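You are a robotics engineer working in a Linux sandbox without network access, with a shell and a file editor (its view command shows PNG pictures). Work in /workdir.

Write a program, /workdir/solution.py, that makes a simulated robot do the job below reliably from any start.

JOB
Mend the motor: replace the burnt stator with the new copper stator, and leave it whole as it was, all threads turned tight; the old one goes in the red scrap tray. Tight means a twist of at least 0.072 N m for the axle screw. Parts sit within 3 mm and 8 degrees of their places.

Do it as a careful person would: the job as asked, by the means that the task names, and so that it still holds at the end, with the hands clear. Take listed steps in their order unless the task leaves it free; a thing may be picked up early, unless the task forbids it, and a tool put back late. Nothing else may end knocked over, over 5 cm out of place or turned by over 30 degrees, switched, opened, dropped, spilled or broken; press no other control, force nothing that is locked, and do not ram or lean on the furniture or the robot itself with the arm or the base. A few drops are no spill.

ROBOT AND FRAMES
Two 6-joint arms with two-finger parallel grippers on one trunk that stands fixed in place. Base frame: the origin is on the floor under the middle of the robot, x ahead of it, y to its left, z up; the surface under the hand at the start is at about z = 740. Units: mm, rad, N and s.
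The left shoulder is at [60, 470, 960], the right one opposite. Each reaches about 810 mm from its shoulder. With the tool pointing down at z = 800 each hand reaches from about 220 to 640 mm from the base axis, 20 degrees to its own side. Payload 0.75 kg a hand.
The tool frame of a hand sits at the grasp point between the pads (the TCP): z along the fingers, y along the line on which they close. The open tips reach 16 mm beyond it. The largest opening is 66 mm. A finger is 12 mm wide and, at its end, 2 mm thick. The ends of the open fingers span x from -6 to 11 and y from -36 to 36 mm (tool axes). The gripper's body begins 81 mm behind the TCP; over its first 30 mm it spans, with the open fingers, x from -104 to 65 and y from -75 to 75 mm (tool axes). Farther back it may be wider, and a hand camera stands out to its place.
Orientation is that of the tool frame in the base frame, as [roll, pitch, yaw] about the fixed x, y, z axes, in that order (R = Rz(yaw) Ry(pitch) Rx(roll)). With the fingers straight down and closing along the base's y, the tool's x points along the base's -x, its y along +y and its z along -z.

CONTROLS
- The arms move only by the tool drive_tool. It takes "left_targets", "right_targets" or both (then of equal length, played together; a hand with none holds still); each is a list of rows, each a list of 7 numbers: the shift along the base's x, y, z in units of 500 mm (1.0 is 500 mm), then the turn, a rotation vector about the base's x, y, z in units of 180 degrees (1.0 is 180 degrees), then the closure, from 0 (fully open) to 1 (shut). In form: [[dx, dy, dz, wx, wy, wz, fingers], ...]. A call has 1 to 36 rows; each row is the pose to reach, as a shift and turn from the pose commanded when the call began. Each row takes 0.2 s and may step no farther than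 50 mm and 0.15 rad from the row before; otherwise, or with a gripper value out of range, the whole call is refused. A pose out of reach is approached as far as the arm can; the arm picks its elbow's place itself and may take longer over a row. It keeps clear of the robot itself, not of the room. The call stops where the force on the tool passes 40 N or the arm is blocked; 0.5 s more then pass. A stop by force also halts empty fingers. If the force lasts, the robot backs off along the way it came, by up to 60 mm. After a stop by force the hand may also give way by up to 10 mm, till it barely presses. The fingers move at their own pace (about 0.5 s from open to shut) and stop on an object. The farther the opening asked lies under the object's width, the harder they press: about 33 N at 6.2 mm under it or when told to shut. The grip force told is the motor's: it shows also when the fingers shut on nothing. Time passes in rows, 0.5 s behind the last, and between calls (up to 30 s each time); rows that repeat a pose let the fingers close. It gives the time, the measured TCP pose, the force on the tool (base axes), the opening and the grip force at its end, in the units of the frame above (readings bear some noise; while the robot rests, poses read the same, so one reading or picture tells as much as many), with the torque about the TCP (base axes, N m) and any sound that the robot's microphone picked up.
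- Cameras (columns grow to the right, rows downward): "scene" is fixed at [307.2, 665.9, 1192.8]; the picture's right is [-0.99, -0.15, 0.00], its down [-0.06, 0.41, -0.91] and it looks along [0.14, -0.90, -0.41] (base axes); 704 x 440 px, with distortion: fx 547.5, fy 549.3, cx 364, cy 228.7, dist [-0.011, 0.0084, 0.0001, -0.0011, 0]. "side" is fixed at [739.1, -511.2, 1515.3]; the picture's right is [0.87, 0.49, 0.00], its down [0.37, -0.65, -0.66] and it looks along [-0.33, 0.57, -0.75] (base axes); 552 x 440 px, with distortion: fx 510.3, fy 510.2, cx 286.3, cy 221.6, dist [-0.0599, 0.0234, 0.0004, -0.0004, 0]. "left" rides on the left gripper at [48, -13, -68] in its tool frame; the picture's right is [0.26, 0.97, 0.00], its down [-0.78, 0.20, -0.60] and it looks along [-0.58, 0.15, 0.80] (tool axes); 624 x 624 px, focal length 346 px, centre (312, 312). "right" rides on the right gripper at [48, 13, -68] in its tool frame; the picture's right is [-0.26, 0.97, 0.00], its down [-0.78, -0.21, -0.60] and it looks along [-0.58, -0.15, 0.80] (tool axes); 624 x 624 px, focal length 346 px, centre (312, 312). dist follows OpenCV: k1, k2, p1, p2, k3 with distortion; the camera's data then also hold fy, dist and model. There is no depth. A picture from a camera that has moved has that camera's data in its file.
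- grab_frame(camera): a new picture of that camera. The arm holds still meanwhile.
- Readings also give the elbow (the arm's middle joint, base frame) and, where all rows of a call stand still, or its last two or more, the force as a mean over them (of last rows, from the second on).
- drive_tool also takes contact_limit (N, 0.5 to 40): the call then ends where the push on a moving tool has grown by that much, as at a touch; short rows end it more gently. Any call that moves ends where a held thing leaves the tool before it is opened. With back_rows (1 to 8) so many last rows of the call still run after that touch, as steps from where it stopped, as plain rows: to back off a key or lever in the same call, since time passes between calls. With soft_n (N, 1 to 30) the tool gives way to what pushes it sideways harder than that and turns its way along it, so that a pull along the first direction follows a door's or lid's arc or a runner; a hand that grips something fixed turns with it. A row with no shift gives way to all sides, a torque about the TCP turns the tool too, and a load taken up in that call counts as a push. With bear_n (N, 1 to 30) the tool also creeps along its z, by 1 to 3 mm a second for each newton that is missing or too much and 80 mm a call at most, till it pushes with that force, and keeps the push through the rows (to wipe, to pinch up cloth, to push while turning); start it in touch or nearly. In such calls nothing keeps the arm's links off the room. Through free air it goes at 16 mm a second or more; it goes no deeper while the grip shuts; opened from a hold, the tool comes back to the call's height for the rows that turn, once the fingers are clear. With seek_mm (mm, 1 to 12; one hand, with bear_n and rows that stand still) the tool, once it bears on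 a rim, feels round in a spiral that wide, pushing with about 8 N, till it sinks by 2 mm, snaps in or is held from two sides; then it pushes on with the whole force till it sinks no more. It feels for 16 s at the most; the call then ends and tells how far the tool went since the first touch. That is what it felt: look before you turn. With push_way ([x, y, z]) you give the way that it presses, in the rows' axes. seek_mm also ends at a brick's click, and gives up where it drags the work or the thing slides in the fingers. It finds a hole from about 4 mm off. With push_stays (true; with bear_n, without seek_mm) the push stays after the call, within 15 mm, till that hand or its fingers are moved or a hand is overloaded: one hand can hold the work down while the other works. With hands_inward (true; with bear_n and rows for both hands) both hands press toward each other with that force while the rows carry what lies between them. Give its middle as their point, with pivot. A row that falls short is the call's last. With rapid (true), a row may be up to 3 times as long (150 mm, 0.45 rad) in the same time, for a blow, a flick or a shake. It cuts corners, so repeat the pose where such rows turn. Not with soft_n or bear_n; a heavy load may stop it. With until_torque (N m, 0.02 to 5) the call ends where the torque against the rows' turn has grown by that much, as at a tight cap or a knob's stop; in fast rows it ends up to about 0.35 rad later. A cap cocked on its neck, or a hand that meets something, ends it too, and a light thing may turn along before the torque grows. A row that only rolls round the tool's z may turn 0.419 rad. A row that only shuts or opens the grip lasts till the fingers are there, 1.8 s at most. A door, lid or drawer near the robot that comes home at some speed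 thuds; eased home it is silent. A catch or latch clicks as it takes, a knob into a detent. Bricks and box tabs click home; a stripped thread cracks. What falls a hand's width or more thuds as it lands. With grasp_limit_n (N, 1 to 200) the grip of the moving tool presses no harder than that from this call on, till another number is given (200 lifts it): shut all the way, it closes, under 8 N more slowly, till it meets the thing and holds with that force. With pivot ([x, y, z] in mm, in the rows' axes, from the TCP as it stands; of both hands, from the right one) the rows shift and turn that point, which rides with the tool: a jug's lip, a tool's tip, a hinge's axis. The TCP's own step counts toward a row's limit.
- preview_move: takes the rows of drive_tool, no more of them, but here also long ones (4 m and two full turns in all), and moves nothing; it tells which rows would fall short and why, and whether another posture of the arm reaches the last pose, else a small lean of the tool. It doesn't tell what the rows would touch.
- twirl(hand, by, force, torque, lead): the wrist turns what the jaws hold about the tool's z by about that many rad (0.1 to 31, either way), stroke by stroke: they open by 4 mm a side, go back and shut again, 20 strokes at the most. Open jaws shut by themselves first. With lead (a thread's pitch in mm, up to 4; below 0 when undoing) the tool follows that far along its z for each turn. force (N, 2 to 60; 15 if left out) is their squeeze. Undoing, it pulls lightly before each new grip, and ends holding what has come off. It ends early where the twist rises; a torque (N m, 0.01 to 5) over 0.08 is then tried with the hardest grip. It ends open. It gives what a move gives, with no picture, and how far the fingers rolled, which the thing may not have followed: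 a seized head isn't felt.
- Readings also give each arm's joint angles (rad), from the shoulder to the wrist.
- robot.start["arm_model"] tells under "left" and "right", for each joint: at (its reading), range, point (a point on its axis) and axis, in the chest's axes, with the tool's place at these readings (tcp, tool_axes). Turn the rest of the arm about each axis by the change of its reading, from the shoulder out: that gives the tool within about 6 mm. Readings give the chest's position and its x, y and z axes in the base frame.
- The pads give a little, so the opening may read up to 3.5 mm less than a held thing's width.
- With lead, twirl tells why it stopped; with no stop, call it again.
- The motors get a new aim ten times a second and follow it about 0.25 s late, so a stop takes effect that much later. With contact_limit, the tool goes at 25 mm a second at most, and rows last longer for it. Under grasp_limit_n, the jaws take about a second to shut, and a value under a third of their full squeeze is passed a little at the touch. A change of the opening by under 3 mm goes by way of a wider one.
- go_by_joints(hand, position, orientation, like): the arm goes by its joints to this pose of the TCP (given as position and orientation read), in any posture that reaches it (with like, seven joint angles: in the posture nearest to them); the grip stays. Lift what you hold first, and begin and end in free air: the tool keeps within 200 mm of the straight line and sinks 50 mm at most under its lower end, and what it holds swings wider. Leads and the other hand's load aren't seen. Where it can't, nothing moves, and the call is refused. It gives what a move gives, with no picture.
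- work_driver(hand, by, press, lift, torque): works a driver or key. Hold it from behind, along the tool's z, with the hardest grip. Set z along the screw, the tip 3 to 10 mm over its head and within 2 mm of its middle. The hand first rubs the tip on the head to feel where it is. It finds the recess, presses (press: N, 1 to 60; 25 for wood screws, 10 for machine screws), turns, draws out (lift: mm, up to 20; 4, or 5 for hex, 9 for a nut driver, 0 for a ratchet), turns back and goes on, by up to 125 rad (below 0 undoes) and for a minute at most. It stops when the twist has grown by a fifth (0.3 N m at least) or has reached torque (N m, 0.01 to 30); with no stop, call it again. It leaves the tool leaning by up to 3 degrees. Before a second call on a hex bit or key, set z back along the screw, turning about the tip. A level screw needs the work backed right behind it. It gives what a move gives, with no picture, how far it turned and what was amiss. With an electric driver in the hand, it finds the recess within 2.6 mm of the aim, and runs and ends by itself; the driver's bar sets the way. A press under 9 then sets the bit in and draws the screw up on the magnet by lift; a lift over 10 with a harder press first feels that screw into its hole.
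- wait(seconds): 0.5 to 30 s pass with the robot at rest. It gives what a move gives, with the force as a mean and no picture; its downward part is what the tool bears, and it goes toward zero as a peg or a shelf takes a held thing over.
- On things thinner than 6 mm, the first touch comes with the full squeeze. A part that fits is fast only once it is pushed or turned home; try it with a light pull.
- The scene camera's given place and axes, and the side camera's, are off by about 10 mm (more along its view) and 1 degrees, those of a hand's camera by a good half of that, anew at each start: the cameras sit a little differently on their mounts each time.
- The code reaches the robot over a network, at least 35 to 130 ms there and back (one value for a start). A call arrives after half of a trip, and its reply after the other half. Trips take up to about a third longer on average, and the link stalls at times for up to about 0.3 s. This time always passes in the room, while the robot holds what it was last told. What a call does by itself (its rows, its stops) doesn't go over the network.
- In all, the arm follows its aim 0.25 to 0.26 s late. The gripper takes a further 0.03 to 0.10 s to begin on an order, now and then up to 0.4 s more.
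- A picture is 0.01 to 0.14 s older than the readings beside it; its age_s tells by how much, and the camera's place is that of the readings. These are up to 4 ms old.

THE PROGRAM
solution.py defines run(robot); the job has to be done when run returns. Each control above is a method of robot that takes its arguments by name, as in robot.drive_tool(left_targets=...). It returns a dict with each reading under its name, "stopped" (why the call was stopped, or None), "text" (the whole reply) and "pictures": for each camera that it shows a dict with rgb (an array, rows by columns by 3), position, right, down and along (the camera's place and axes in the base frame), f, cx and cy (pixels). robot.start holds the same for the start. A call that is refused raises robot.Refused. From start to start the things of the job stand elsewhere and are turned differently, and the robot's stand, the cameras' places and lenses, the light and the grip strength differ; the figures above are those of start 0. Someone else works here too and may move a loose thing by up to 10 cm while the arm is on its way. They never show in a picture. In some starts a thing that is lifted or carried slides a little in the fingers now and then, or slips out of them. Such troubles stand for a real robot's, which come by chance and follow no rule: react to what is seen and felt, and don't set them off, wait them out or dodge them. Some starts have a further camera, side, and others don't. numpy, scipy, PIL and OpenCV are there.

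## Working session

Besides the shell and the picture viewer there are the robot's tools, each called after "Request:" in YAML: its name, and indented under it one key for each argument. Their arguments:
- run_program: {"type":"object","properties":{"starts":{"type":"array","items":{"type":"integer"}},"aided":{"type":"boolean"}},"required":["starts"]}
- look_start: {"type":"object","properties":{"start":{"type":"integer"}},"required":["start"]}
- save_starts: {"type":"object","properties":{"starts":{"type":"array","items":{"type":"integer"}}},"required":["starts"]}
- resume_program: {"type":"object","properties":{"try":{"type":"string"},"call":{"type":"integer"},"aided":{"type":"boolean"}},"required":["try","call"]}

Start 0 reads:
t: 0.0
left_position: [341.1, 89.9, 1029.9]
left_orientation: [3.127, -0.01, 3.138]
left_contact_force: [-0.1, 0.2, -0.2]
left_torque: [0.0, -0.01, -0.02]
left_gripper_width: 66.2
left_finger_force: 0.0
left_joint angles: [0.934, 0.421, 0.0, 1.082, 0.0, 1.656, 0.93]
left_elbow: [165.2, 329.0, 1211.6]
right_position: [400.6, -322.9, 1010.4]
right_orientation: [-3.136, -0.012, -3.14]
right_contact_force: [0.3, 0.9, 0.2]
right_torque: [0.03, 0.0, -0.01]
right_gripper_width: 66.0
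right_finger_force: 0.0
right_joint angles: [0.408, 0.059, 0.0, 1.665, 0.0, 1.431, 0.405]
right_elbow: [131.0, -436.7, 1252.7]
chest position: [0.0, -0.2, 960.0]
chest axes: [[1.0, 0.0, 0.0], [0.0, 1.0, 0.0], [0.0, 0.0, 1.0]]
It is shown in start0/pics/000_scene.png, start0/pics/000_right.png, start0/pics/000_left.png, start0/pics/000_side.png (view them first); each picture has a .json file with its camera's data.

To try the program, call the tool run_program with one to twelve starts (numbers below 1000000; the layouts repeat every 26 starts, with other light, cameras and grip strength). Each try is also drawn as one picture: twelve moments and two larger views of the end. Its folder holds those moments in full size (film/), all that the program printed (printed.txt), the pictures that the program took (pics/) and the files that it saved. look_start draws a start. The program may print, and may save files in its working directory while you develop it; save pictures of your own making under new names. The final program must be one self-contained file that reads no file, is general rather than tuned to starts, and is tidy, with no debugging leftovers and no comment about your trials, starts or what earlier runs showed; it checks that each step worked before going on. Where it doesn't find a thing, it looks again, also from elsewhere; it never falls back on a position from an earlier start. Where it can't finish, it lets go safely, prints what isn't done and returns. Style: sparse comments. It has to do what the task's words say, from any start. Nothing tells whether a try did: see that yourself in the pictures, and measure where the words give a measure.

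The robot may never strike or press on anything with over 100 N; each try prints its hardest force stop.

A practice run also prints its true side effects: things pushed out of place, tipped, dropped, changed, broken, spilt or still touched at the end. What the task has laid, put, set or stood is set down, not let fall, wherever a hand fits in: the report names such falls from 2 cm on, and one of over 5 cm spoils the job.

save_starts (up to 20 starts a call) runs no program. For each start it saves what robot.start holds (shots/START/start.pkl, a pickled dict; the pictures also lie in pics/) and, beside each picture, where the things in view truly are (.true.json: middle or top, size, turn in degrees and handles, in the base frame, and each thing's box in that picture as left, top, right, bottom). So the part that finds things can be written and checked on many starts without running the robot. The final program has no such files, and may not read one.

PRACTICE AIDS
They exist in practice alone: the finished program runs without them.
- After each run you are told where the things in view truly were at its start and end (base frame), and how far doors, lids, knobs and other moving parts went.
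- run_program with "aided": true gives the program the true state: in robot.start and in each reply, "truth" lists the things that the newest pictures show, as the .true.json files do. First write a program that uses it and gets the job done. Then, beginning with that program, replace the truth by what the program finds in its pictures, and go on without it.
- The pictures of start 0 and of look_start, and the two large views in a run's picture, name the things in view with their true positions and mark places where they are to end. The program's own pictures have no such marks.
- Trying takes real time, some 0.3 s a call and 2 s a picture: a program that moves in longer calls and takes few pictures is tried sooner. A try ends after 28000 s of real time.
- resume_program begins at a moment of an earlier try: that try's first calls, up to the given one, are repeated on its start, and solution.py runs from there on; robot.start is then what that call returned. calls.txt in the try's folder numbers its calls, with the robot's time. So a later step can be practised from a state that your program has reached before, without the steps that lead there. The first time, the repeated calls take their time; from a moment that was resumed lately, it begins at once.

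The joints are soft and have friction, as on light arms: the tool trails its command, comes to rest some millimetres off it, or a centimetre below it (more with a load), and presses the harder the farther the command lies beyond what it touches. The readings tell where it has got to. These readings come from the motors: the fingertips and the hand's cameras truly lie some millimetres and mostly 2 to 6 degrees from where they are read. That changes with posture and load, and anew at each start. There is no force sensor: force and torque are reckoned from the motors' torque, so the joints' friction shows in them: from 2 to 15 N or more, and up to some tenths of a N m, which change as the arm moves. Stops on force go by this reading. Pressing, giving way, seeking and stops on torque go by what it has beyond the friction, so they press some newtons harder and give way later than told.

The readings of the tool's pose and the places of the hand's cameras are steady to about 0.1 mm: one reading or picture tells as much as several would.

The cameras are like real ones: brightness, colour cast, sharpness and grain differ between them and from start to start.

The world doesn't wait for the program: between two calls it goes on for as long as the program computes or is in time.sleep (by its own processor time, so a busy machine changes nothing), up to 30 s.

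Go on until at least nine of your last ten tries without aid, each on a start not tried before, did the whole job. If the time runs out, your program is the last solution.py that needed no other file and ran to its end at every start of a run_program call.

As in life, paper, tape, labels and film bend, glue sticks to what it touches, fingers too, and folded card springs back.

```bash
cd /workdir; ls -laR . | head -60; for f in start0/pics/*.json; do echo $f; cat $f; echo; done; nproc; free -g
```

```text
.:
total 16
drwxr-xr-x  4 agent agent 4096 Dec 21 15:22 .
drwxr-xr-x 22 root  root  4096 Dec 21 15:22 ..
drwxr-xr-x  2 agent agent 4096 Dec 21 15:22 pics
drwxr-xr-x  3 agent agent 4096 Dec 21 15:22 start0

./pics:
total 8
drwxr-xr-x 2 agent agent 4096 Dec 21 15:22 .
drwxr-xr-x 4 agent agent 4096 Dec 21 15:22 ..

./start0:
total 12
drwxr-xr-x 3 agent agent 4096 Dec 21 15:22 .
drwxr-xr-x 4 agent agent 4096 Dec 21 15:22 ..
drwxr-xr-x 2 agent agent 4096 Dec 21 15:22 pics

./start0/pics:
total 1588
drwxr-xr-x 2 agent agent   4096 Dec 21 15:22 .
drwxr-xr-x 3 agent agent   4096 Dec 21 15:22 ..
-rw-r--r-- 1 agent agent    192 Jan  1  1970 000_left.json
-rw-r--r-- 1 agent agent 449281 Jan  1  1970 000_left.png
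-rw-r--r-- 1 agent agent    198 Jan  1  1970 000_right.json
-rw-r--r-- 1 agent agent 462519 Jan  1  1970 000_right.png
-rw-r--r-- 1 agent agent    274 Jan  1  1970 000_scene.json
-rw-r--r-- 1 agent agent 363978 Jan  1  1970 000_scene.png
-rw-r--r-- 1 agent agent    275 Jan  1  1970 000_side.json
-rw-r--r-- 1 agent agent 321866 Jan  1  1970 000_side.png
start0/pics/000_left.json
{"position": [294.2, 76.6, 1098.6], "right": [-0.2519, 0.9676, 0.016], "down": [0.7829, 0.194, 0.591], "along": [0.5688, 0.1614, -0.8065], "f": 345.6, "cx": 312.0, "cy": 312.0, "age_s": 0.024}
start0/pics/000_right.json
{"position": [353.9, -309.8, 1078.3], "right": [0.255, 0.9669, -0.0082], "down": [0.7832, -0.2015, 0.5882], "along": [0.5672, -0.1564, -0.8087], "f": 345.6, "cx": 312.0, "cy": 312.0, "age_s": 0.033}
start0/pics/000_scene.json
{"position": [307.2, 665.9, 1192.8], "right": [-0.988, -0.1542, 0.0], "down": [-0.0638, 0.4086, -0.9105], "along": [0.1404, -0.8996, -0.4135], "f": 547.5, "cx": 364.0, "cy": 228.7, "fy": 549.3, "dist": [-0.011, 0.0084, 0.0001, -0.0011, 0], "model": "radial", "age_s": 0.033}
start0/pics/000_side.json
{"position": [739.1, -511.2, 1515.3], "right": [0.8698, 0.4934, 0.0], "down": [0.3705, -0.6531, -0.6605], "along": [-0.3259, 0.5745, -0.7508], "f": 510.3, "cx": 286.3, "cy": 221.6, "fy": 510.2, "dist": [-0.0599, 0.0234, 0.0004, -0.0004, 0], "model": "radial", "age_s": 0.034}
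2
               total        used        free      shared  buff/cache   available
Mem:               3           0           3           0           0           3
Swap:              0           0           0
```

View /workdir/start0/pics/000_scene.png

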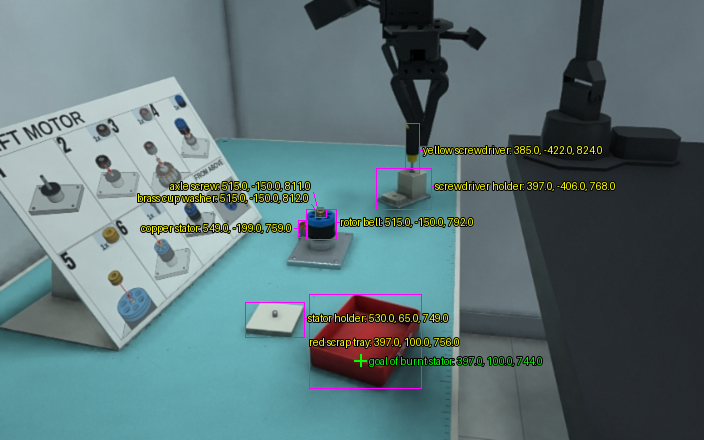

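View /workdir/start0/pics/000_right.png

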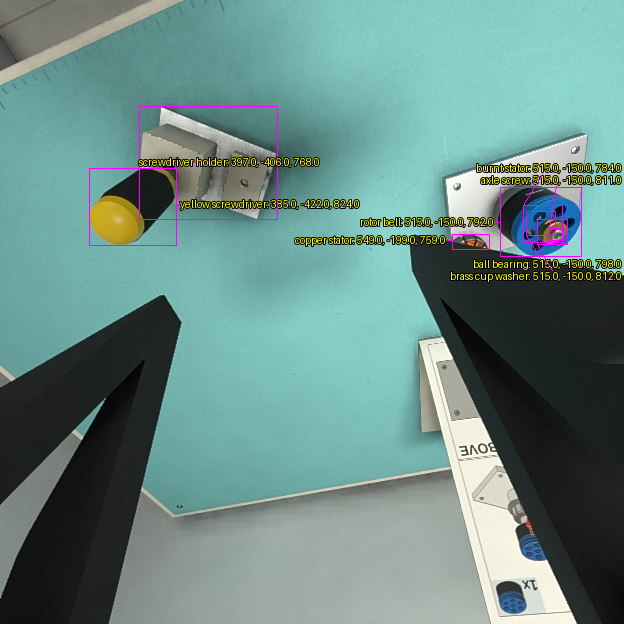

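View /workdir/start0/pics/000_left.png

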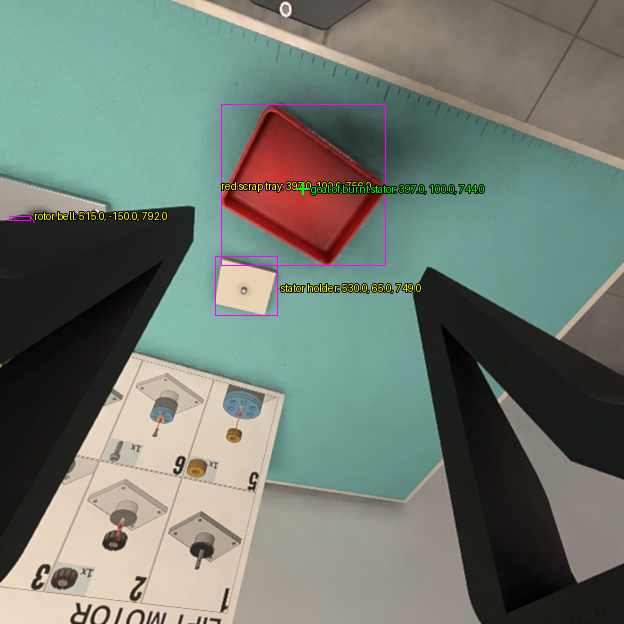

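View /workdir/start0/pics/000_side.png

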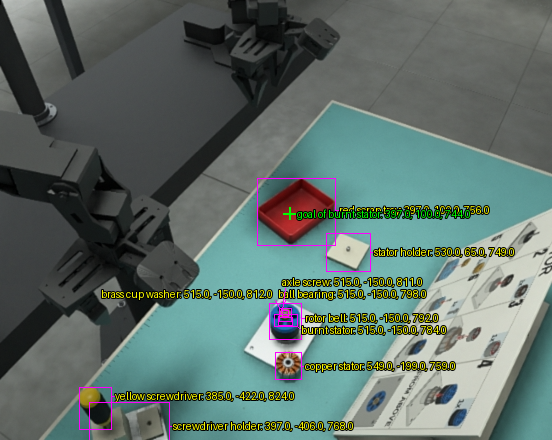

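Request:
save_starts:
  starts: [0,1,2,3,4,5,6,7,8,9,10,11,12]

```text
shots/0: start.pkl, pics/000_scene.true.json, pics/000_right.true.json, pics/000_left.true.json, pics/000_side.true.json
shots/1: start.pkl, pics/000_scene.true.json, pics/000_right.true.json, pics/000_left.true.json, pics/000_side.true.json
shots/2: start.pkl, pics/000_scene.true.json, pics/000_right.true.json, pics/000_left.true.json, pics/000_side.true.json
shots/3: start.pkl, pics/000_scene.true.json, pics/000_right.true.json, pics/000_left.true.json, pics/000_side.true.json
shots/4: start.pkl, pics/000_scene.true.json, pics/000_right.true.json, pics/000_left.true.json, pics/000_side.true.json
shots/5: start.pkl, pics/000_scene.true.json, pics/000_right.true.json, pics/000_left.true.json, pics/000_side.true.json
shots/6: start.pkl, pics/000_scene.true.json, pics/000_right.true.json, pics/000_left.true.json, pics/000_side.true.json
shots/7: start.pkl, pics/000_scene.true.json, pics/000_right.true.json, pics/000_left.true.json, pics/000_side.true.json
shots/8: start.pkl, pics/000_scene.true.json, pics/000_right.true.json, pics/000_left.true.json, pics/000_side.true.json
shots/9: start.pkl, pics/000_scene.true.json, pics/000_right.true.json, pics/000_left.true.json, pics/000_side.true.json
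shots/10: start.pkl, pics/000_scene.true.json, pics/000_right.true.json, pics/000_left.true.json, pics/000_side.true.json
shots/11: start.pkl, pics/000_scene.true.json, pics/000_right.true.json, pics/000_left.true.json, pics/000_side.true.json
shots/12: start.pkl, pics/000_scene.true.json, pics/000_right.true.json, pics/000_left.true.json, pics/000_side.true.json
```

```bash
cd /workdir; ls -R shots/0; for f in shots/0/pics/*.true.json; do echo $f; cat $f; echo; done; python3 -c "
import pickle
d=pickle.load(open('shots/0/start.pkl','rb'))
for k,v in d.items():
    if k=='pictures':
        for c,p in v.items(): print(c,{a:(b if a!='rgb' else b.shape) for a,b in p.items()})
    else: print(k,':',v)
"; python3 --version; pip list 2>/dev/null
```

```text
shots/0:
pics
start.pkl

shots/0/pics:
000_left.json
000_left.png
000_left.true.json
000_right.json
000_right.png
000_right.true.json
000_scene.json
000_scene.png
000_scene.true.json
000_side.json
000_side.png
000_side.true.json
shots/0/pics/000_left.true.json
{"time_s": 0.0, "things": [{"name": "copper stator", "centre": [549.0, -199.0, 759.0], "size": [40.0, 40.0, 17.0], "yaw": 110.0, "tilt": 0, "foot_top_z": [750.0, 767.0]}, {"name": "ball bearing", "centre": [515.0, -150.0, 798.0], "size": [21.0, 21.0, 11.0], "yaw": -90.0, "tilt": 0, "foot_top_z": [792.0, 803.0]}, {"name": "rotor bell", "centre": [515.0, -150.0, 792.0], "size": [49.0, 49.0, 32.0], "yaw": -90.0, "tilt": 0, "foot_top_z": [776.0, 808.0], "box": [9, 216, 30, 220]}, {"name": "brass cup washer", "centre": [515.0, -150.0, 812.0], "size": [17.0, 17.0, 9.0], "yaw": -90.0, "tilt": 0, "foot_top_z": [808.0, 817.0]}, {"name": "axle screw", "centre": [515.0, -150.0, 811.0], "size": [9.0, 9.0, 20.0], "yaw": -90.0, "tilt": 0, "foot_top_z": [801.0, 821.0]}, {"name":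 "burnt stator", "centre": [515.0, -150.0, 784.0], "size": [40.0, 40.0, 17.0], "yaw": -90.0, "tilt": 0, "foot_top_z": [775.0, 792.0]}, {"name": "scrap", "top": [397.0, 100.0, 744.0], "size": [124.0, 94.0], "yaw": -106.0}, {"name": "yellow screwdriver", "centre": [385.0, -422.0, 824.0], "size": [28.0, 24.0, 156.0], "yaw": -129.0, "tilt": 2, "foot_top_z": [746.0, 902.0]}, {"name": "screwdriver holder", "centre": [397.0, -406.0, 768.0], "size": [100.0, 64.0, 56.0], "yaw": -129.0, "tilt": 0, "foot_top_z": [740.0, 796.0]}, {"name": "red scrap tray", "centre": [397.0, 100.0, 756.0], "size": [130.0, 100.0, 32.0], "yaw": -106.0, "tilt": 0, "foot_top_z": [740.0, 772.0], "box": [221, 104, 385, 265]}, {"name": "stator holder", "centre": [530.0, 65.0, 749.0], "size": [64.0, 64.0, 18.0], "yaw": -90.0, "tilt": 0, "foot_top_z": [740.0, 758.0], "box": [215, 256, 277, 315]}]}
shots/0/pics/000_right.true.json
{"time_s": 0.0, "things": [{"name": "copper stator", "centre": [549.0, -199.0, 759.0], "size": [40.0, 40.0, 17.0], "yaw": 110.0, "tilt": 0, "foot_top_z": [750.0, 767.0], "box": [452, 234, 489, 249]}, {"name": "ball bearing", "centre": [515.0, -150.0, 798.0], "size": [21.0, 21.0, 11.0], "yaw": -90.0, "tilt": 0, "foot_top_z": [792.0, 803.0], "box": [526, 211, 555, 235]}, {"name": "rotor bell", "centre": [515.0, -150.0, 792.0], "size": [49.0, 49.0, 32.0], "yaw": -90.0, "tilt": 0, "foot_top_z": [776.0, 808.0], "box": [500, 187, 581, 256]}, {"name": "brass cup washer", "centre": [515.0, -150.0, 812.0], "size": [17.0, 17.0, 9.0], "yaw": -90.0, "tilt": 0, "foot_top_z": [808.0, 817.0], "box": [537, 219, 567, 244]}, {"name": "axle screw", "centre": [515.0, -150.0, 811.0], "size": [9.0, 9.0, 20.0], "yaw": -90.0, "tilt": 0, "foot_top_z": [801.0, 821.0], "box": [549, 228, 563, 240]}, {"name": "burnt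 stator", "centre": [515.0, -150.0, 784.0], "size": [40.0, 40.0, 17.0], "yaw": -90.0, "tilt": 0, "foot_top_z": [775.0, 792.0], "box": [523, 205, 562, 242]}, {"name": "scrap", "top": [397.0, 100.0, 744.0], "size": [124.0, 94.0], "yaw": -106.0}, {"name": "yellow screwdriver", "centre": [385.0, -422.0, 824.0], "size": [28.0, 24.0, 156.0], "yaw": -129.0, "tilt": 2, "foot_top_z": [746.0, 902.0], "box": [89, 168, 176, 245]}, {"name": "screwdriver holder", "centre": [397.0, -406.0, 768.0], "size": [100.0, 64.0, 56.0], "yaw": -129.0, "tilt": 0, "foot_top_z": [740.0, 796.0], "box": [139, 106, 277, 219]}, {"name": "red scrap tray", "centre": [397.0, 100.0, 756.0], "size": [130.0, 100.0, 32.0], "yaw": -106.0, "tilt": 0, "foot_top_z": [740.0, 772.0]}, {"name": "stator holder", "centre": [530.0, 65.0, 749.0], "size": [64.0, 64.0, 18.0], "yaw": -90.0, "tilt": 0, "foot_top_z": [740.0, 758.0]}]}
shots/0/pics/000_scene.true.json
{"time_s": 0.0, "things": [{"name": "copper stator", "centre": [549.0, -199.0, 759.0], "size": [40.0, 40.0, 17.0], "yaw": 110.0, "tilt": 0, "foot_top_z": [750.0, 767.0], "box": [298, 220, 307, 237]}, {"name": "ball bearing", "centre": [515.0, -150.0, 798.0], "size": [21.0, 21.0, 11.0], "yaw": -90.0, "tilt": 0, "foot_top_z": [792.0, 803.0]}, {"name": "rotor bell", "centre": [515.0, -150.0, 792.0], "size": [49.0, 49.0, 32.0], "yaw": -90.0, "tilt": 0, "foot_top_z": [776.0, 808.0], "box": [306, 209, 336, 239]}, {"name": "brass cup washer", "centre": [515.0, -150.0, 812.0], "size": [17.0, 17.0, 9.0], "yaw": -90.0, "tilt": 0, "foot_top_z": [808.0, 817.0], "box": [315, 209, 326, 217]}, {"name": "axle screw", "centre": [515.0, -150.0, 811.0], "size": [9.0, 9.0, 20.0], "yaw": -90.0, "tilt": 0, "foot_top_z": [801.0, 821.0], "box": [317, 207, 323, 211]}, {"name": "burnt stator",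 "centre": [515.0, -150.0, 784.0], "size": [40.0, 40.0, 17.0], "yaw": -90.0, "tilt": 0, "foot_top_z": [775.0, 792.0]}, {"name": "scrap", "top": [397.0, 100.0, 744.0], "size": [124.0, 94.0], "yaw": -106.0}, {"name": "yellow screwdriver", "centre": [385.0, -422.0, 824.0], "size": [28.0, 24.0, 156.0], "yaw": -129.0, "tilt": 2, "foot_top_z": [746.0, 902.0], "box": [405, 123, 419, 173]}, {"name": "screwdriver holder", "centre": [397.0, -406.0, 768.0], "size": [100.0, 64.0, 56.0], "yaw": -129.0, "tilt": 0, "foot_top_z": [740.0, 796.0], "box": [376, 168, 431, 209]}, {"name": "red scrap tray", "centre": [397.0, 100.0, 756.0], "size": [130.0, 100.0, 32.0], "yaw": -106.0, "tilt": 0, "foot_top_z": [740.0, 772.0], "box": [309, 294, 421, 388]}, {"name": "stator holder", "centre": [530.0, 65.0, 749.0], "size": [64.0, 64.0, 18.0], "yaw": -90.0, "tilt": 0, "foot_top_z": [740.0, 758.0], "box": [245, 302, 304, 337]}]}
shots/0/pics/000_side.true.json
{"time_s": 0.0, "things": [{"name": "copper stator", "centre": [549.0, -199.0, 759.0], "size": [40.0, 40.0, 17.0], "yaw": 110.0, "tilt": 0, "foot_top_z": [750.0, 767.0], "box": [275, 352, 301, 379]}, {"name": "ball bearing", "centre": [515.0, -150.0, 798.0], "size": [21.0, 21.0, 11.0], "yaw": -90.0, "tilt": 0, "foot_top_z": [792.0, 803.0], "box": [278, 317, 292, 325]}, {"name": "rotor bell", "centre": [515.0, -150.0, 792.0], "size": [49.0, 49.0, 32.0], "yaw": -90.0, "tilt": 0, "foot_top_z": [776.0, 808.0], "box": [269, 303, 301, 339]}, {"name": "brass cup washer", "centre": [515.0, -150.0, 812.0], "size": [17.0, 17.0, 9.0], "yaw": -90.0, "tilt": 0, "foot_top_z": [808.0, 817.0], "box": [279, 308, 291, 321]}, {"name": "axle screw", "centre": [515.0, -150.0, 811.0], "size": [9.0, 9.0, 20.0], "yaw": -90.0, "tilt": 0, "foot_top_z": [801.0, 821.0],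 "box": [282, 310, 288, 316]}, {"name": "burnt stator", "centre": [515.0, -150.0, 784.0], "size": [40.0, 40.0, 17.0], "yaw": -90.0, "tilt": 0, "foot_top_z": [775.0, 792.0], "box": [274, 314, 297, 326]}, {"name": "scrap", "top": [397.0, 100.0, 744.0], "size": [124.0, 94.0], "yaw": -106.0}, {"name": "yellow screwdriver", "centre": [385.0, -422.0, 824.0], "size": [28.0, 24.0, 156.0], "yaw": -129.0, "tilt": 2, "foot_top_z": [746.0, 902.0], "box": [79, 387, 111, 429]}, {"name": "screwdriver holder", "centre": [397.0, -406.0, 768.0], "size": [100.0, 64.0, 56.0], "yaw": -129.0, "tilt": 0, "foot_top_z": [740.0, 796.0], "box": [89, 402, 169, 454]}, {"name": "red scrap tray", "centre": [397.0, 100.0, 756.0], "size": [130.0, 100.0, 32.0], "yaw": -106.0, "tilt": 0, "foot_top_z": [740.0, 772.0], "box": [257, 178, 335, 245]}, {"name": "stator holder", "centre": [530.0, 65.0, 749.0], "size": [64.0, 64.0, 18.0], "yaw": -90.0, "tilt": 0, "foot_top_z": [740.0, 758.0], "box": [326, 233, 370, 271]}]}
stopped : None
text : t: 0.0
left_position: [341.1, 89.9, 1029.9]
left_orientation: [3.127, -0.01, 3.138]
left_contact_force: [-0.1, 0.2, -0.2]
left_torque: [0.0, -0.01, -0.02]
left_gripper_width: 66.2
left_finger_force: 0.0
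left_joint angles: [0.934, 0.421, 0.0, 1.082, 0.0, 1.656, 0.93]
left_elbow: [165.2, 329.0, 1211.6]
right_position: [400.6, -322.9, 1010.4]
right_orientation: [-3.136, -0.012, -3.14]
right_contact_force: [0.3, 0.9, 0.2]
right_torque: [0.03, 0.0, -0.01]
right_gripper_width: 66.0
right_finger_force: 0.0
right_joint angles: [0.408, 0.059, 0.0, 1.665, 0.0, 1.431, 0.405]
right_elbow: [131.0, -436.7, 1252.7]
chest position: [0.0, -0.2, 960.0]
chest axes: [[1.0, 0.0, 0.0], [0.0, 1.0, 0.0], [0.0, 0.0, 1.0]]
t : 0.0
left_position : [341.1, 89.9, 1029.9]
left_orientation : [3.127, -0.01, 3.138]
left_contact_force : [-0.1, 0.2, -0.2]
left_torque : [0.0, -0.01, -0.02]
left_gripper_width : 66.2
left_finger_force : 0.0
left_joint angles : [0.934, 0.421, 0.0, 1.082, 0.0, 1.656, 0.93]
left_elbow : [165.2, 329.0, 1211.6]
right_position : [400.6, -322.9, 1010.4]
right_orientation : [-3.136, -0.012, -3.14]
right_contact_force : [0.3, 0.9, 0.2]
right_torque : [0.03, 0.0, -0.01]
right_gripper_width : 66.0
right_finger_force : 0.0
right_joint angles : [0.408, 0.059, 0.0, 1.665, 0.0, 1.431, 0.405]
right_elbow : [131.0, -436.7, 1252.7]
chest position : [0.0, -0.2, 960.0]
chest axes : [[1.0, 0.0, 0.0], [0.0, 1.0, 0.0], [0.0, 0.0, 1.0]]
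scene {'position': array([ 307.2,  665.9, 1192.8]), 'right': array([-0.988 , -0.1542,  0.    ]), 'down': array([-0.0638,  0.4086, -0.9105]), 'along': array([ 0.1404, -0.8996, -0.4135]), 'f': 547.5, 'cx': 364.0, 'cy': 228.7, 'fy': 549.3, 'dist': array([-0.011 ,  0.0084,  0.0001, -0.0011,  0.    ]), 'model': 'radial', 'age_s': 0.033, 'rgb': (440, 704, 3)}
right {'position': array([ 353.9, -309.8, 1078.3]), 'right': array([ 0.255 ,  0.9669, -0.0082]), 'down': array([ 0.7832, -0.2015,  0.5882]), 'along': array([ 0.5672, -0.1564, -0.8087]), 'f': 345.6, 'cx': 312.0, 'cy': 312.0, 'age_s': 0.033, 'rgb': (624, 624, 3)}
left {'position': array([ 294.2,   76.6, 1098.6]), 'right': array([-0.2519,  0.9676,  0.016 ]), 'down': array([0.7829, 0.194 , 0.591 ]), 'along': array([ 0.5688,  0.1614, -0.8065]), 'f': 345.6, 'cx': 312.0, 'cy': 312.0, 'age_s': 0.024, 'rgb': (624, 624, 3)}
side {'position': array([ 739.1, -511.2, 1515.3]), 'right': array([0.8698, 0.4934, 0.    ]), 'down': array([ 0.3705, -0.6531, -0.6605]), 'along': array([-0.3259,  0.5745, -0.7508]), 'f': 510.3, 'cx': 286.3, 'cy': 221.6, 'fy': 510.2, 'dist': array([-0.0599,  0.0234,  0.0004, -0.0004,  0.    ]), 'model': 'radial', 'age_s': 0.034, 'rgb': (440, 552, 3)}
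arm_model : {'left': {'at': [0.9341, 0.42132, 0.0, 1.08245, 0.00035, 1.65614, 0.92974], 'range': [[-3.05433, 3.05433], [-1.81514, 1.22173], [0.0, 0.0], [0.03491, 3.10669], [-3.05433, 3.05433], [-1.8326, 2.19911], [-3.05433, 3.05433]], 'point': [[60.0, 470.0, -48.0], [60.0, 470.0, 0.0], [60.0, 470.0, 0.0], [165.3, 327.6, 249.4], [283.9, 167.2, 262.8], [343.2, 87.0, 269.5], [342.0, 88.5, 164.8]], 'axis': [[0.0, 0.0, -1.0], [0.8041, 0.5945, 0.0], [0.0, 0.0, 0.0], [0.8041, 0.5945, 0.0], [-0.5932, 0.8023, -0.067], [0.8041, 0.5945, -0.0003], [0.0111, -0.0145, 0.9998]], 'slides': [False, False, False, False, False, False, False], 'tcp': [341.1, 89.9, 69.8], 'tool_axes': [[-0.9999, 0.0036, 0.0104], [0.0038, 0.9999, 0.0145], [-0.0103, 0.0145, -0.9998]]}, 'right': {'at': [0.40771, 0.05899, 0.0, 1.66522, 0.0007, 1.43082, 0.40509], 'range': [[-3.05433, 3.05433], [-1.81514, 1.22173], [0.0, 0.0], [0.03491, 3.10669], [-3.05433, 3.05433], [-1.8326, 2.19911], [-3.05433, 3.05433]], 'point': [[60.0, -470.0, -48.1], [60.0, -470.0, 0.0], [60.0, -470.0, 0.0], [130.8, -439.4, 296.0], [312.3, -361.0, 265.4], [403.0, -321.9, 250.1], [401.7, -322.4, 145.4]], 'axis': [[0.0, 0.0, 1.0], [-0.3965, 0.918, 0.0], [0.0, 0.0, 0.0], [-0.3965, 0.918, 0.0], [0.9073, 0.3918, -0.1528], [-0.3964, 0.9181, 0.0006], [-0.0126, -0.0048, -0.9999]], 'slides': [False, False, False, False, False, False, False], 'tcp': [400.6, -322.8, 50.4], 'tool_axes': [[-0.9999, -0.0018, 0.0118], [-0.0018, 1.0, -0.0048], [-0.0118, -0.0048, -0.9999]]}}
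Python 3.13.15
```

Request:
save_starts:
  starts: [13,14,15,16,17,18,19,20,21,22,23,24,25]

```text
shots/13: start.pkl, pics/000_scene.true.json, pics/000_right.true.json, pics/000_left.true.json, pics/000_side.true.json
shots/14: start.pkl, pics/000_scene.true.json, pics/000_right.true.json, pics/000_left.true.json, pics/000_side.true.json
shots/15: start.pkl, pics/000_scene.true.json, pics/000_right.true.json, pics/000_left.true.json, pics/000_side.true.json
shots/16: start.pkl, pics/000_scene.true.json, pics/000_right.true.json, pics/000_left.true.json, pics/000_side.true.json
shots/17: start.pkl, pics/000_scene.true.json, pics/000_right.true.json, pics/000_left.true.json, pics/000_side.true.json
shots/18: start.pkl, pics/000_scene.true.json, pics/000_right.true.json, pics/000_left.true.json, pics/000_side.true.json
shots/19: start.pkl, pics/000_scene.true.json, pics/000_right.true.json, pics/000_left.true.json, pics/000_side.true.json
shots/20: start.pkl, pics/000_scene.true.json, pics/000_right.true.json, pics/000_left.true.json, pics/000_side.true.json
shots/21: start.pkl, pics/000_scene.true.json, pics/000_right.true.json, pics/000_left.true.json, pics/000_side.true.json
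shots/22: start.pkl, pics/000_scene.true.json, pics/000_right.true.json, pics/000_left.true.json, pics/000_side.true.json
shots/23: start.pkl, pics/000_scene.true.json, pics/000_right.true.json, pics/000_left.true.json, pics/000_side.true.json
shots/24: start.pkl, pics/000_scene.true.json, pics/000_right.true.json, pics/000_left.true.json, pics/000_side.true.json
shots/25: start.pkl, pics/000_scene.true.json, pics/000_right.true.json, pics/000_left.true.json, pics/000_side.true.json
```

```bash
cd /workdir; cat > summ.py <<'E'
import json,pickle,glob,os
for s in range(26):
    if not os.path.exists(f'shots/{s}'): continue
    d=pickle.load(open(f'shots/{s}/start.pkl','rb'))
    t=json.load(open(f'shots/{s}/pics/000_scene.true.json'))['things']
    print('START',s,list(d['pictures']),d['left_position'],d['right_position'],d['chest position'], d['pictures']['scene']['position'])
    for x in t:
        print('    ',x['name'],x.get('centre',x.get('top')),x['size'],x['yaw'],x.get('tilt'))
E
python3 summ.py | head -150; python3 -c "import numpy,scipy,cv2,PIL;print(numpy.__version__,scipy.__version__,cv2.__version__,PIL.__version__)"; python3 -c "import matplotlib"; python3 -c "import mujoco"; python3 -c "import torch"
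```

```text
START 0 ['scene', 'right', 'left', 'side'] [341.1, 89.9, 1029.9] [400.6, -322.9, 1010.4] [0.0, -0.2, 960.0] [ 307.2  665.9 1192.8]
     copper stator [549.0, -199.0, 759.0] [40.0, 40.0, 17.0] 110.0 0
     ball bearing [515.0, -150.0, 798.0] [21.0, 21.0, 11.0] -90.0 0
     rotor bell [515.0, -150.0, 792.0] [49.0, 49.0, 32.0] -90.0 0
     brass cup washer [515.0, -150.0, 812.0] [17.0, 17.0, 9.0] -90.0 0
     axle screw [515.0, -150.0, 811.0] [9.0, 9.0, 20.0] -90.0 0
     burnt stator [515.0, -150.0, 784.0] [40.0, 40.0, 17.0] -90.0 0
     scrap [397.0, 100.0, 744.0] [124.0, 94.0] -106.0 None
     yellow screwdriver [385.0, -422.0, 824.0] [28.0, 24.0, 156.0] -129.0 2
     screwdriver holder [397.0, -406.0, 768.0] [100.0, 64.0, 56.0] -129.0 0
     red scrap tray [397.0, 100.0, 756.0] [130.0, 100.0, 32.0] -106.0 0
     stator holder [530.0, 65.0, 749.0] [64.0, 64.0, 18.0] -90.0 0
START 1 ['scene', 'right', 'left', 'side'] [349.9, 32.3, 977.7] [459.3, -327.9, 1002.4] [0.1, 0.1, 960.0] [-269.4  359.7 1212.3]
     copper stator [356.0, -189.0, 749.0] [40.0, 40.0, 17.0] 160.0 0
     ball bearing [465.0, -150.0, 798.0] [21.0, 21.0, 11.0] -90.0 0
     rotor bell [465.0, -150.0, 792.0] [49.0, 49.0, 32.0] -90.0 0
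     brass cup washer [465.0, -150.0, 812.0] [17.0, 17.0, 9.0] -90.0 0
     axle screw [465.0, -150.0, 811.0] [9.0, 9.0, 20.0] -90.0 0
     burnt stator [465.0, -150.0, 784.0] [40.0, 40.0, 17.0] -90.0 0
     scrap [340.0, 75.0, 744.0] [124.0, 94.0] -105.0 None
     yellow screwdriver [381.0, -322.0, 824.0] [28.0, 24.0, 156.0] -113.0 2
     red scrap tray [340.0, 75.0, 756.0] [130.0, 100.0, 32.0] -105.0 0
     screwdriver holder [389.0, -303.0, 768.0] [100.0, 64.0, 56.0] -113.0 0
     stator holder [480.0, 65.0, 749.0] [64.0, 64.0, 18.0] -90.0 0
     motor leaflet [764.0, -214.0, 873.0] [420.0, 193.0, 265.0] -79.0 0
START 2 ['scene', 'right', 'left', 'side'] [328.8, 126.8, 999.3] [325.8, -135.6, 1003.0] [0.0, -0.1, 960.2] [ 234.2  731.5 1120.9]
     copper stator [527.0, -3.0, 754.0] [40.0, 40.0, 17.0] 79.0 16
     rotor bell [465.0, -50.0, 792.0] [49.0, 49.0, 32.0] -90.0 0
     brass cup washer [465.0, -50.0, 812.0] [17.0, 17.0, 9.0] -90.0 0
     axle screw [465.0, -50.0, 811.0] [9.0, 9.0, 20.0] -90.0 0
     burnt stator [465.0, -50.0, 784.0] [40.0, 40.0, 17.0] -90.0 0
     scrap [350.0, 138.0, 744.0] [124.0, 94.0] -114.0 None
     yellow screwdriver [415.0, -273.0, 824.0] [28.0, 24.0, 156.0] -61.0 2
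     red scrap tray [350.0, 138.0, 756.0] [130.0, 100.0, 32.0] -114.0 0
     screwdriver holder [405.0, -256.0, 768.0] [100.0, 64.0, 56.0] -61.0 0
     stator holder [480.0, 165.0, 749.0] [64.0, 64.0, 18.0] -90.0 0
     motor leaflet [730.0, -150.0, 873.0] [420.0, 193.0, 265.0] -102.0 0
START 3 ['scene', 'right', 'left', 'side'] [284.2, 50.8, 1060.6] [379.8, -335.1, 1071.4] [-0.0, -0.0, 959.9] [-143.   453.7 1067.5]
     copper stator [378.0, -125.0, 759.0] [40.0, 40.0, 17.0] 11.0 0
     ball bearing [415.0, -150.0, 798.0] [21.0, 21.0, 11.0] -90.0 0
     rotor bell [415.0, -150.0, 792.0] [49.0, 49.0, 32.0] -90.0 0
     brass cup washer [415.0, -150.0, 812.0] [17.0, 17.0, 9.0] -90.0 0
     axle screw [415.0, -150.0, 811.0] [9.0, 9.0, 20.0] -90.0 0
     burnt stator [415.0, -150.0, 784.0] [40.0, 40.0, 17.0] -90.0 0
     scrap [321.0, -13.0, 744.0] [124.0, 94.0] -86.0 None
     yellow screwdriver [366.0, -374.0, 824.0] [28.0, 24.0, 156.0] -128.0 2
     screwdriver holder [379.0, -358.0, 768.0] [100.0, 64.0, 56.0] -128.0 0
     red scrap tray [321.0, -13.0, 756.0] [130.0, 100.0, 32.0] -86.0 0
     stator holder [430.0, 65.0, 749.0] [64.0, 64.0, 18.0] -90.0 0
     motor leaflet [674.0, -211.0, 873.0] [420.0, 193.0, 265.0] -97.0 0
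START 4 ['scene', 'right', 'left', 'side'] [287.4, 10.4, 1040.7] [388.0, -343.5, 1025.5] [-0.1, 0.1, 960.0] [-246.3  341.5 1221.6]
     copper stator [389.0, -235.0, 749.0] [40.0, 40.0, 17.0] -105.0 0
     rotor bell [515.0, -200.0, 792.0] [49.0, 49.0, 32.0] -90.0 0
     brass cup washer [515.0, -200.0, 812.0] [17.0, 17.0, 9.0] -90.0 0
     scrap [396.0, 90.0, 744.0] [124.0, 94.0] -111.0 None
     yellow screwdriver [495.0, -416.0, 824.0] [28.0, 24.0, 156.0] -123.0 2
     screwdriver holder [506.0, -399.0, 768.0] [100.0, 64.0, 56.0] -123.0 0
     red scrap tray [396.0, 90.0, 756.0] [130.0, 100.0, 32.0] -111.0 0
     stator holder [530.0, 15.0, 749.0] [64.0, 64.0, 18.0] -90.0 0
     motor leaflet [760.0, -281.0, 873.0] [420.0, 193.0, 265.0] -74.0 0
START 5 ['scene', 'right', 'left', 'side'] [285.0, 45.8, 1065.2] [367.0, -198.3, 1025.9] [-0.1, 0.0, 960.1] [  53.4  660.7 1083.1]
     copper stator [475.0, -102.0, 759.0] [40.0, 40.0, 17.0] -109.0 0
     ball bearing [515.0, -100.0, 798.0] [21.0, 21.0, 11.0] -90.0 0
     rotor bell [515.0, -100.0, 792.0] [49.0, 49.0, 32.0] -90.0 0
     brass cup washer [515.0, -100.0, 812.0] [17.0, 17.0, 9.0] -90.0 0
     axle screw [515.0, -100.0, 811.0] [9.0, 9.0, 20.0] -90.0 0
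     burnt stator [515.0, -100.0, 784.0] [40.0, 40.0, 17.0] -90.0 0
     scrap [381.0, 55.0, 744.0] [124.0, 94.0] -81.0 None
     yellow screwdriver [440.0, -221.0, 824.0] [28.0, 24.0, 156.0] -54.0 2
     screwdriver holder [428.0, -205.0, 768.0] [100.0, 64.0, 56.0] -54.0 0
     red scrap tray [381.0, 55.0, 756.0] [130.0, 100.0, 32.0] -81.0 0
     stator holder [530.0, 115.0, 749.0] [64.0, 64.0, 18.0] -90.0 0
START 6 ['scene', 'right', 'left', 'side'] [338.9, 96.9, 1008.9] [352.8, -223.3, 1050.2] [-0.1, 0.1, 960.1] [  68.2 -765.8 1137.1]
     copper stator [540.0, -235.0, 749.0] [40.0, 40.0, 17.0] 57.0 0
     rotor bell [515.0, -100.0, 792.0] [49.0, 49.0, 32.0] -90.0 0
     brass cup washer [515.0, -100.0, 812.0] [17.0, 17.0, 9.0] -90.0 0
     axle screw [515.0, -100.0, 811.0] [9.0, 9.0, 20.0] -90.0 0
     scrap [412.0, 165.0, 744.0] [124.0, 94.0] -80.0 None
     red scrap tray [412.0, 165.0, 756.0] [130.0, 100.0, 32.0] -80.0 0
     stator holder [530.0, 115.0, 749.0] [64.0, 64.0, 18.0] -90.0 0
     yellow screwdriver [605.0, -389.0, 824.0] [28.0, 24.0, 156.0] -66.0 2
     screwdriver holder [597.0, -371.0, 768.0] [100.0, 64.0, 56.0] -66.0 0
START 7 ['scene', 'right', 'left', 'side'] [286.4, 31.0, 1049.3] [407.6, -349.9, 1069.9] [-0.0, 0.0, 959.9] [-177.2  482.8 1132.8]
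     copper stator [399.0, -210.0, 749.0] [40.0, 40.0, 17.0] 122.0 0
     ball bearing [465.0, -150.0, 798.0] [21.0, 21.0, 11.0] -90.0 0
     rotor bell [465.0, -150.0, 792.0] [49.0, 49.0, 32.0] -90.0 0
     brass cup washer [465.0, -150.0, 812.0] [17.0, 17.0, 9.0] -90.0 0
     axle screw [465.0, -150.0, 811.0] [9.0, 9.0, 20.0] -90.0 0
     burnt stator [465.0, -150.0, 784.0] [40.0, 40.0, 17.0] -90.0 0
     scrap [364.0, 79.0, 744.0] [124.0, 94.0] -71.0 None
     yellow screwdriver [532.0, -371.0, 824.0] [28.0, 24.0, 156.0] -72.0 2
     red scrap tray [364.0, 79.0, 756.0] [130.0, 100.0, 32.0] -71.0 0
     screwdriver holder [526.0, -352.0, 768.0] [100.0, 64.0, 56.0] -72.0 0
     stator holder [480.0, 65.0, 749.0] [64.0, 64.0, 18.0] -90.0 0
     motor leaflet [724.0, -210.0, 873.0] [420.0, 193.0, 265.0] -80.0 0
START 8 ['scene', 'right', 'left', 'side'] [350.9, 21.6, 977.4] [382.0, -305.7, 1025.8] [0.1, 0.0, 960.1] [ 105.5  555.5 1132.5]
     copper stator [567.0, -31.0, 755.0] [40.0, 40.0, 17.0] 7.0 18
     ball bearing [565.0, -200.0, 798.0] [21.0, 21.0, 11.0] -90.0 0
     rotor bell [565.0, -200.0, 792.0] [49.0, 49.0, 32.0] -90.0 0
     brass cup washer [565.0, -200.0, 812.0] [17.0, 17.0, 9.0] -90.0 0
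     axle screw [565.0, -200.0, 811.0] [9.0, 9.0, 20.0] -90.0 0
     burnt stator [565.0, -200.0, 784.0] [40.0, 40.0, 17.0] -90.0 0
     scrap [450.0, -39.0, 744.0] [124.0, 94.0] -104.0 None
     red scrap tray [450.0, -39.0, 756.0] [130.0, 100.0, 32.0] -104.0 0
     yellow screwdriver [576.0, -375.0, 824.0] [28.0, 24.0, 156.0] -91.0 2
     stator holder [587.0, 19.0, 749.0] [64.0, 64.0, 18.0] -79.0 0
     screwdriver holder [576.0, -355.0, 768.0] [100.0, 64.0, 56.0] -91.0 0
     motor leaflet [740.0, -70.0, 873.0] [420.0, 193.0, 265.0] -90.0 0
START 9 ['scene', 'right', 'left', 'side'] [338.8, 96.5, 978.2] [343.0, -238.0, 1063.0] [0.0, -0.0, 960.0] [ 173.   686.3 1217.1]
     copper stator [328.0, -88.0, 749.0] [40.0, 40.0, 17.0] -114.0 0
     rotor bell [465.0, -100.0, 792.0] [49.0, 49.0, 32.0] -90.0 0
     brass cup washer [465.0, -100.0, 812.0] [17.0, 17.0, 9.0] -90.0 0
     axle screw [465.0, -100.0, 811.0] [9.0, 9.0, 20.0] -90.0 0
     burnt stator [465.0, -100.0, 784.0] [40.0, 40.0, 17.0] -90.0 0
     scrap [318.0, 121.0, 744.0] [124.0, 94.0] -87.0 None
     red scrap tray [318.0, 121.0, 756.0] [130.0, 100.0, 32.0] -87.0 0
     yellow screwdriver [461.0, -319.0, 824.0] [28.0, 24.0, 156.0] -90.0 2
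     stator holder [480.0, 115.0, 749.0] [64.0, 64.0, 18.0] -90.0 0
     screwdriver holder [461.0, -299.0, 768.0] [100.0, 64.0, 56.0] -90.0 0
START 10 ['scene', 'right', 'left', 'side'] [332.1, 119.1, 1026.4] [299.2, -187.8, 1103.3] [-0.0, 0.2, 960.1] [  93.6 -657.  1160.9]
     copper stator [590.0, -126.0, 749.0] [40.0, 40.0, 17.0] 10.0 0
     ball bearing [465.0, -100.0, 798.0] [21.0, 21.0, 11.0] -90.0 0
     rotor bell [465.0, -100.0, 792.0] [49.0, 49.0, 32.0] -90.0 0
     brass cup washer [465.0, -100.0, 812.0] [17.0, 17.0, 9.0] -90.0 0
     axle screw [465.0, -100.0, 811.0] [9.0, 9.0, 20.0] -90.0 0
     burnt stator [465.0, -100.0, 784.0] [40.0, 40.0, 17.0] -90.0 0
     scrap [347.0, 217.0, 744.0] [124.0, 94.0] -57.0 None
     yellow screwdriver [370.0, -292.0, 824.0] [28.0, 24.0, 156.0] -80.0 2
     red scrap tray [347.0, 217.0, 756.0] [130.0, 100.0, 32.0] -57.0 0
     stator holder [480.0, 115.0, 749.0] [64.0, 64.0, 18.0] -90.0 0
     screwdriver holder [366.0, -273.0, 768.0] [100.0, 64.0, 56.0] -80.0 0
START 11 ['scene', 'right', 'left', 'side'] [350.4, 28.8, 977.8] [358.3, -213.8, 1037.4] [-0.2, 0.1, 959.9] [-260.1  367.8 1105.1]
     copper stator [588.0, -191.0, 749.0] [40.0, 40.0, 17.0] 131.0 0
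     ball bearing [515.0, -150.0, 798.0] [21.0, 21.0, 11.0] -90.0 0
     rotor bell [515.0, -150.0, 792.0] [49.0, 49.0, 32.0] -90.0 0
     brass cup washer [515.0, -150.0, 812.0] [17.0, 17.0, 9.0] -90.0 0
     axle screw [515.0, -150.0, 811.0] [9.0, 9.0, 20.0] -90.0 0
     burnt stator [515.0, -150.0, 784.0] [40.0, 40.0, 17.0] -90.0 0
     scrap [364.0, 58.0, 744.0] [124.0, 94.0] -101.0 None
     yellow screwdriver [435.0, -307.0, 824.0] [28.0, 24.0, 156.0] -54.0 2
     red scrap tray [364.0, 58.0, 756.0] [130.0, 100.0, 32.0] -101.0 0
     stator holder [530.0, 65.0, 749.0] [64.0, 64.0, 18.0] -90.0 0
     screwdriver holder [424.0, -290.0, 768.0] [100.0, 64.0, 56.0] -54.0 0
START 12 ['scene', 'right', 'left', 'side'] [277.3, 77.8, 1062.1] [304.2, -179.7, 1080.9] [-0.2, 0.1, 960.0] [  86.8 -800.7 1108.1]
     copper stator [403.0, -77.0, 754.0] [40.0, 40.0, 17.0] 91.0 16
     ball bearing [465.0, -100.0, 798.0] [21.0, 21.0, 11.0] -90.0 0
     rotor bell [465.0, -100.0, 792.0] [49.0, 49.0, 32.0] -90.0 0
     brass cup washer [465.0, -100.0, 812.0] [17.0, 17.0, 9.0] -90.0 0
     axle screw [465.0, -100.0, 811.0] [9.0, 9.0, 20.0] -90.0 0
     burnt stator [465.0, -100.0, 784.0] [40.0, 40.0, 17.0] -90.0 0
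2.3.5 1.16.1 4.12.0 12.3.0Traceback (most recent call last):
  File "<string>", line 1, in <module>
    import matplotlib
ModuleNotFoundError: No module named 'matplotlib'
Traceback (most recent call last):
  File "<string>", line 1, in <module>
    import torch
ModuleNotFoundError: No module named 'torch'
```

```bash
cd /workdir; cat > summ.py <<'E'
import json,pickle,glob,os
for s in range(26):
    if not os.path.exists(f'shots/{s}'): continue
    d=pickle.load(open(f'shots/{s}/start.pkl','rb'))
    t={}
    for f in glob.glob(f'shots/{s}/pics/*.true.json'):
        for x in json.load(open(f))['things']: t[x['name']]=x
    def g(n):
        if n not in t: return '-'
        x=t[n]; return '%s y%d t%d'%([int(v) for v in x['centre']],x['yaw'],x['tilt'])
    print(s,len(d['pictures']),'| mot',g('rotor bell'),'| cu',g('copper stator'),'| drvh',g('screwdriver holder'),'| tray',g('red scrap tray'),'| hold',g('stator holder'),'| leaf',g('motor leaflet'), [n for n in t if n not in ('rotor bell','copper stator','screwdriver holder','red scrap tray','stator holder','motor leaflet','ball bearing','brass cup washer','axle screw','burnt stator','scrap','yellow screwdriver')])
E
python3 summ.py
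python3 - <<'E'
from PIL import Image
import pickle
ims=[]
for s in range(26):
    d=pickle.load(open(f'/workdir/shots/{s}/start.pkl','rb'))
    ims.append(Image.fromarray(d['pictures']['scene']['rgb']))
print([i.size for i in ims])
W=Image.new('RGB',(704*3,440*3))
for i in range(9): W.paste(ims[i+1],((i%3)*704,(i//3)*440))
W.save('/workdir/m.png')
E
```

```text
0 4 | mot [515, -150, 792] y-90 t0 | cu [549, -199, 759] y110 t0 | drvh [397, -406, 768] y-129 t0 | tray [397, 100, 756] y-106 t0 | hold [530, 65, 749] y-90 t0 | leaf - []
1 4 | mot [465, -150, 792] y-90 t0 | cu [356, -189, 749] y160 t0 | drvh [389, -303, 768] y-113 t0 | tray [340, 75, 756] y-105 t0 | hold [480, 65, 749] y-90 t0 | leaf [764, -214, 873] y-79 t0 []
2 4 | mot [465, -50, 792] y-90 t0 | cu [527, -3, 754] y79 t16 | drvh [405, -256, 768] y-61 t0 | tray [350, 138, 756] y-114 t0 | hold [480, 165, 749] y-90 t0 | leaf [730, -150, 873] y-102 t0 []
3 4 | mot [415, -150, 792] y-90 t0 | cu [378, -125, 759] y11 t0 | drvh [379, -358, 768] y-128 t0 | tray [321, -13, 756] y-86 t0 | hold [430, 65, 749] y-90 t0 | leaf [674, -211, 873] y-97 t0 []
4 4 | mot [515, -200, 792] y-90 t0 | cu [389, -235, 749] y-105 t0 | drvh [506, -399, 768] y-123 t0 | tray [396, 90, 756] y-111 t0 | hold [530, 15, 749] y-90 t0 | leaf [760, -281, 873] y-74 t0 []
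5 4 | mot [515, -100, 792] y-90 t0 | cu [475, -102, 759] y-109 t0 | drvh [428, -205, 768] y-54 t0 | tray [381, 55, 756] y-81 t0 | hold [530, 115, 749] y-90 t0 | leaf - []
6 4 | mot [515, -100, 792] y-90 t0 | cu [540, -235, 749] y57 t0 | drvh [597, -371, 768] y-66 t0 | tray [412, 165, 756] y-80 t0 | hold [530, 115, 749] y-90 t0 | leaf - []
7 4 | mot [465, -150, 792] y-90 t0 | cu [399, -210, 749] y122 t0 | drvh [526, -352, 768] y-72 t0 | tray [364, 79, 756] y-71 t0 | hold [480, 65, 749] y-90 t0 | leaf [724, -210, 873] y-80 t0 []
8 4 | mot [565, -200, 792] y-90 t0 | cu [567, -31, 755] y7 t18 | drvh [576, -355, 768] y-91 t0 | tray [450, -39, 756] y-104 t0 | hold [587, 19, 749] y-79 t0 | leaf [740, -70, 873] y-90 t0 []
9 4 | mot [465, -100, 792] y-90 t0 | cu [328, -88, 749] y-114 t0 | drvh [461, -299, 768] y-90 t0 | tray [318, 121, 756] y-87 t0 | hold [480, 115, 749] y-90 t0 | leaf - []
10 4 | mot [465, -100, 792] y-90 t0 | cu [590, -126, 749] y10 t0 | drvh [366, -273, 768] y-80 t0 | tray [347, 217, 756] y-57 t0 | hold [480, 115, 749] y-90 t0 | leaf - []
11 4 | mot [515, -150, 792] y-90 t0 | cu [588, -191, 749] y131 t0 | drvh [424, -290, 768] y-54 t0 | tray [364, 58, 756] y-101 t0 | hold [530, 65, 749] y-90 t0 | leaf - []
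12 4 | mot [465, -100, 792] y-90 t0 | cu [403, -77, 754] y91 t16 | drvh [555, -258, 768] y-82 t0 | tray [335, 96, 756] y-77 t0 | hold [480, 115, 749] y-90 t0 | leaf - []
13 4 | mot [465, -100, 792] y-90 t0 | cu [364, -11, 749] y-157 t0 | drvh [347, -320, 768] y-110 t0 | tray [348, 138, 756] y-56 t0 | hold [480, 115, 749] y-90 t0 | leaf [707, -120, 873] y-71 t0 []
14 4 | mot [465, -100, 792] y-90 t0 | cu [483, 187, 749] y150 t0 | drvh [389, -356, 768] y-82 t0 | tray [358, 172, 756] y-95 t0 | hold [480, 115, 749] y-90 t0 | leaf [666, -51, 873] y-94 t0 []
15 4 | mot [465, -50, 792] y-90 t0 | cu [355, 87, 749] y31 t0 | drvh [547, -226, 768] y-95 t0 | tray [324, 247, 756] y-113 t0 | hold [480, 165, 749] y-90 t0 | leaf [737, 10, 873] y-97 t0 []
16 4 | mot [465, -200, 792] y-90 t0 | cu [366, -80, 755] y167 t18 | drvh [525, -414, 768] y-71 t0 | tray [342, 69, 756] y-110 t0 | hold [414, -70, 749] y-100 t0 | leaf - []
17 4 | mot [465, -100, 792] y-90 t0 | cu [590, -57, 749] y78 t0 | drvh [564, -290, 768] y-63 t0 | tray [334, -69, 756] y64 t0 | hold [480, 115, 749] y-90 t0 | leaf - []
18 4 | mot [515, -200, 792] y-90 t0 | cu [451, -152, 754] y6 t15 | drvh [401, -434, 768] y-52 t0 | tray [390, 112, 756] y-96 t0 | hold [530, 15, 749] y-90 t0 | leaf - []
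19 4 | mot [465, -100, 792] y-90 t0 | cu [549, -135, 749] y111 t0 | drvh [475, -281, 768] y-75 t0 | tray [351, 99, 756] y-78 t0 | hold [480, 115, 749] y-90 t0 | leaf [750, -175, 873] y-105 t0 []
20 4 | mot [465, -200, 792] y-90 t0 | cu [370, -54, 757] y-50 t26 | drvh [504, -430, 768] y-50 t0 | tray [369, 118, 756] y-72 t0 | hold [381, -92, 749] y-56 t0 | leaf [692, -116, 873] y-86 t0 []
21 4 | mot [415, -50, 792] y-90 t0 | cu [519, -136, 749] y5 t0 | drvh [420, -331, 768] y-120 t0 | tray [318, 127, 756] y-94 t0 | hold [430, 165, 749] y-90 t0 | leaf [708, 43, 873] y-76 t0 []
22 4 | mot [515, -150, 792] y-90 t0 | cu [549, -42, 749] y8 t0 | drvh [533, -343, 768] y-68 t0 | tray [370, 38, 756] y-110 t0 | hold [530, 65, 749] y-90 t0 | leaf [809, -215, 873] y-92 t0 []
23 4 | mot [515, -100, 792] y-90 t0 | cu [410, 202, 749] y-146 t0 | drvh [568, -348, 768] y-80 t0 | tray [359, 47, 756] y-100 t0 | hold [530, 115, 749] y-90 t0 | leaf - []
24 4 | mot [465, -50, 792] y-90 t0 | cu [524, 73, 749] y111 t0 | drvh [458, -227, 768] y-103 t0 | tray [338, 225, 756] y-71 t0 | hold [480, 165, 749] y-90 t0 | leaf - []
25 4 | mot [515, -200, 792] y-90 t0 | cu [606, -170, 749] y34 t0 | drvh [397, -450, 768] y-68 t0 | tray [370, -14, 756] y-98 t0 | hold [530, 15, 749] y-90 t0 | leaf - []
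[(704, 440), (704, 440), (704, 440), (704, 440), (704, 440), (704, 440), (704, 440), (704, 440), (704, 440), (704, 440), (704, 440), (704, 440), (704, 440), (704, 440), (704, 440), (704, 440), (704, 440), (704, 440), (704, 440), (704, 440), (704, 440), (704, 440), (704, 440), (704, 440), (704, 440), (704, 440)]
```

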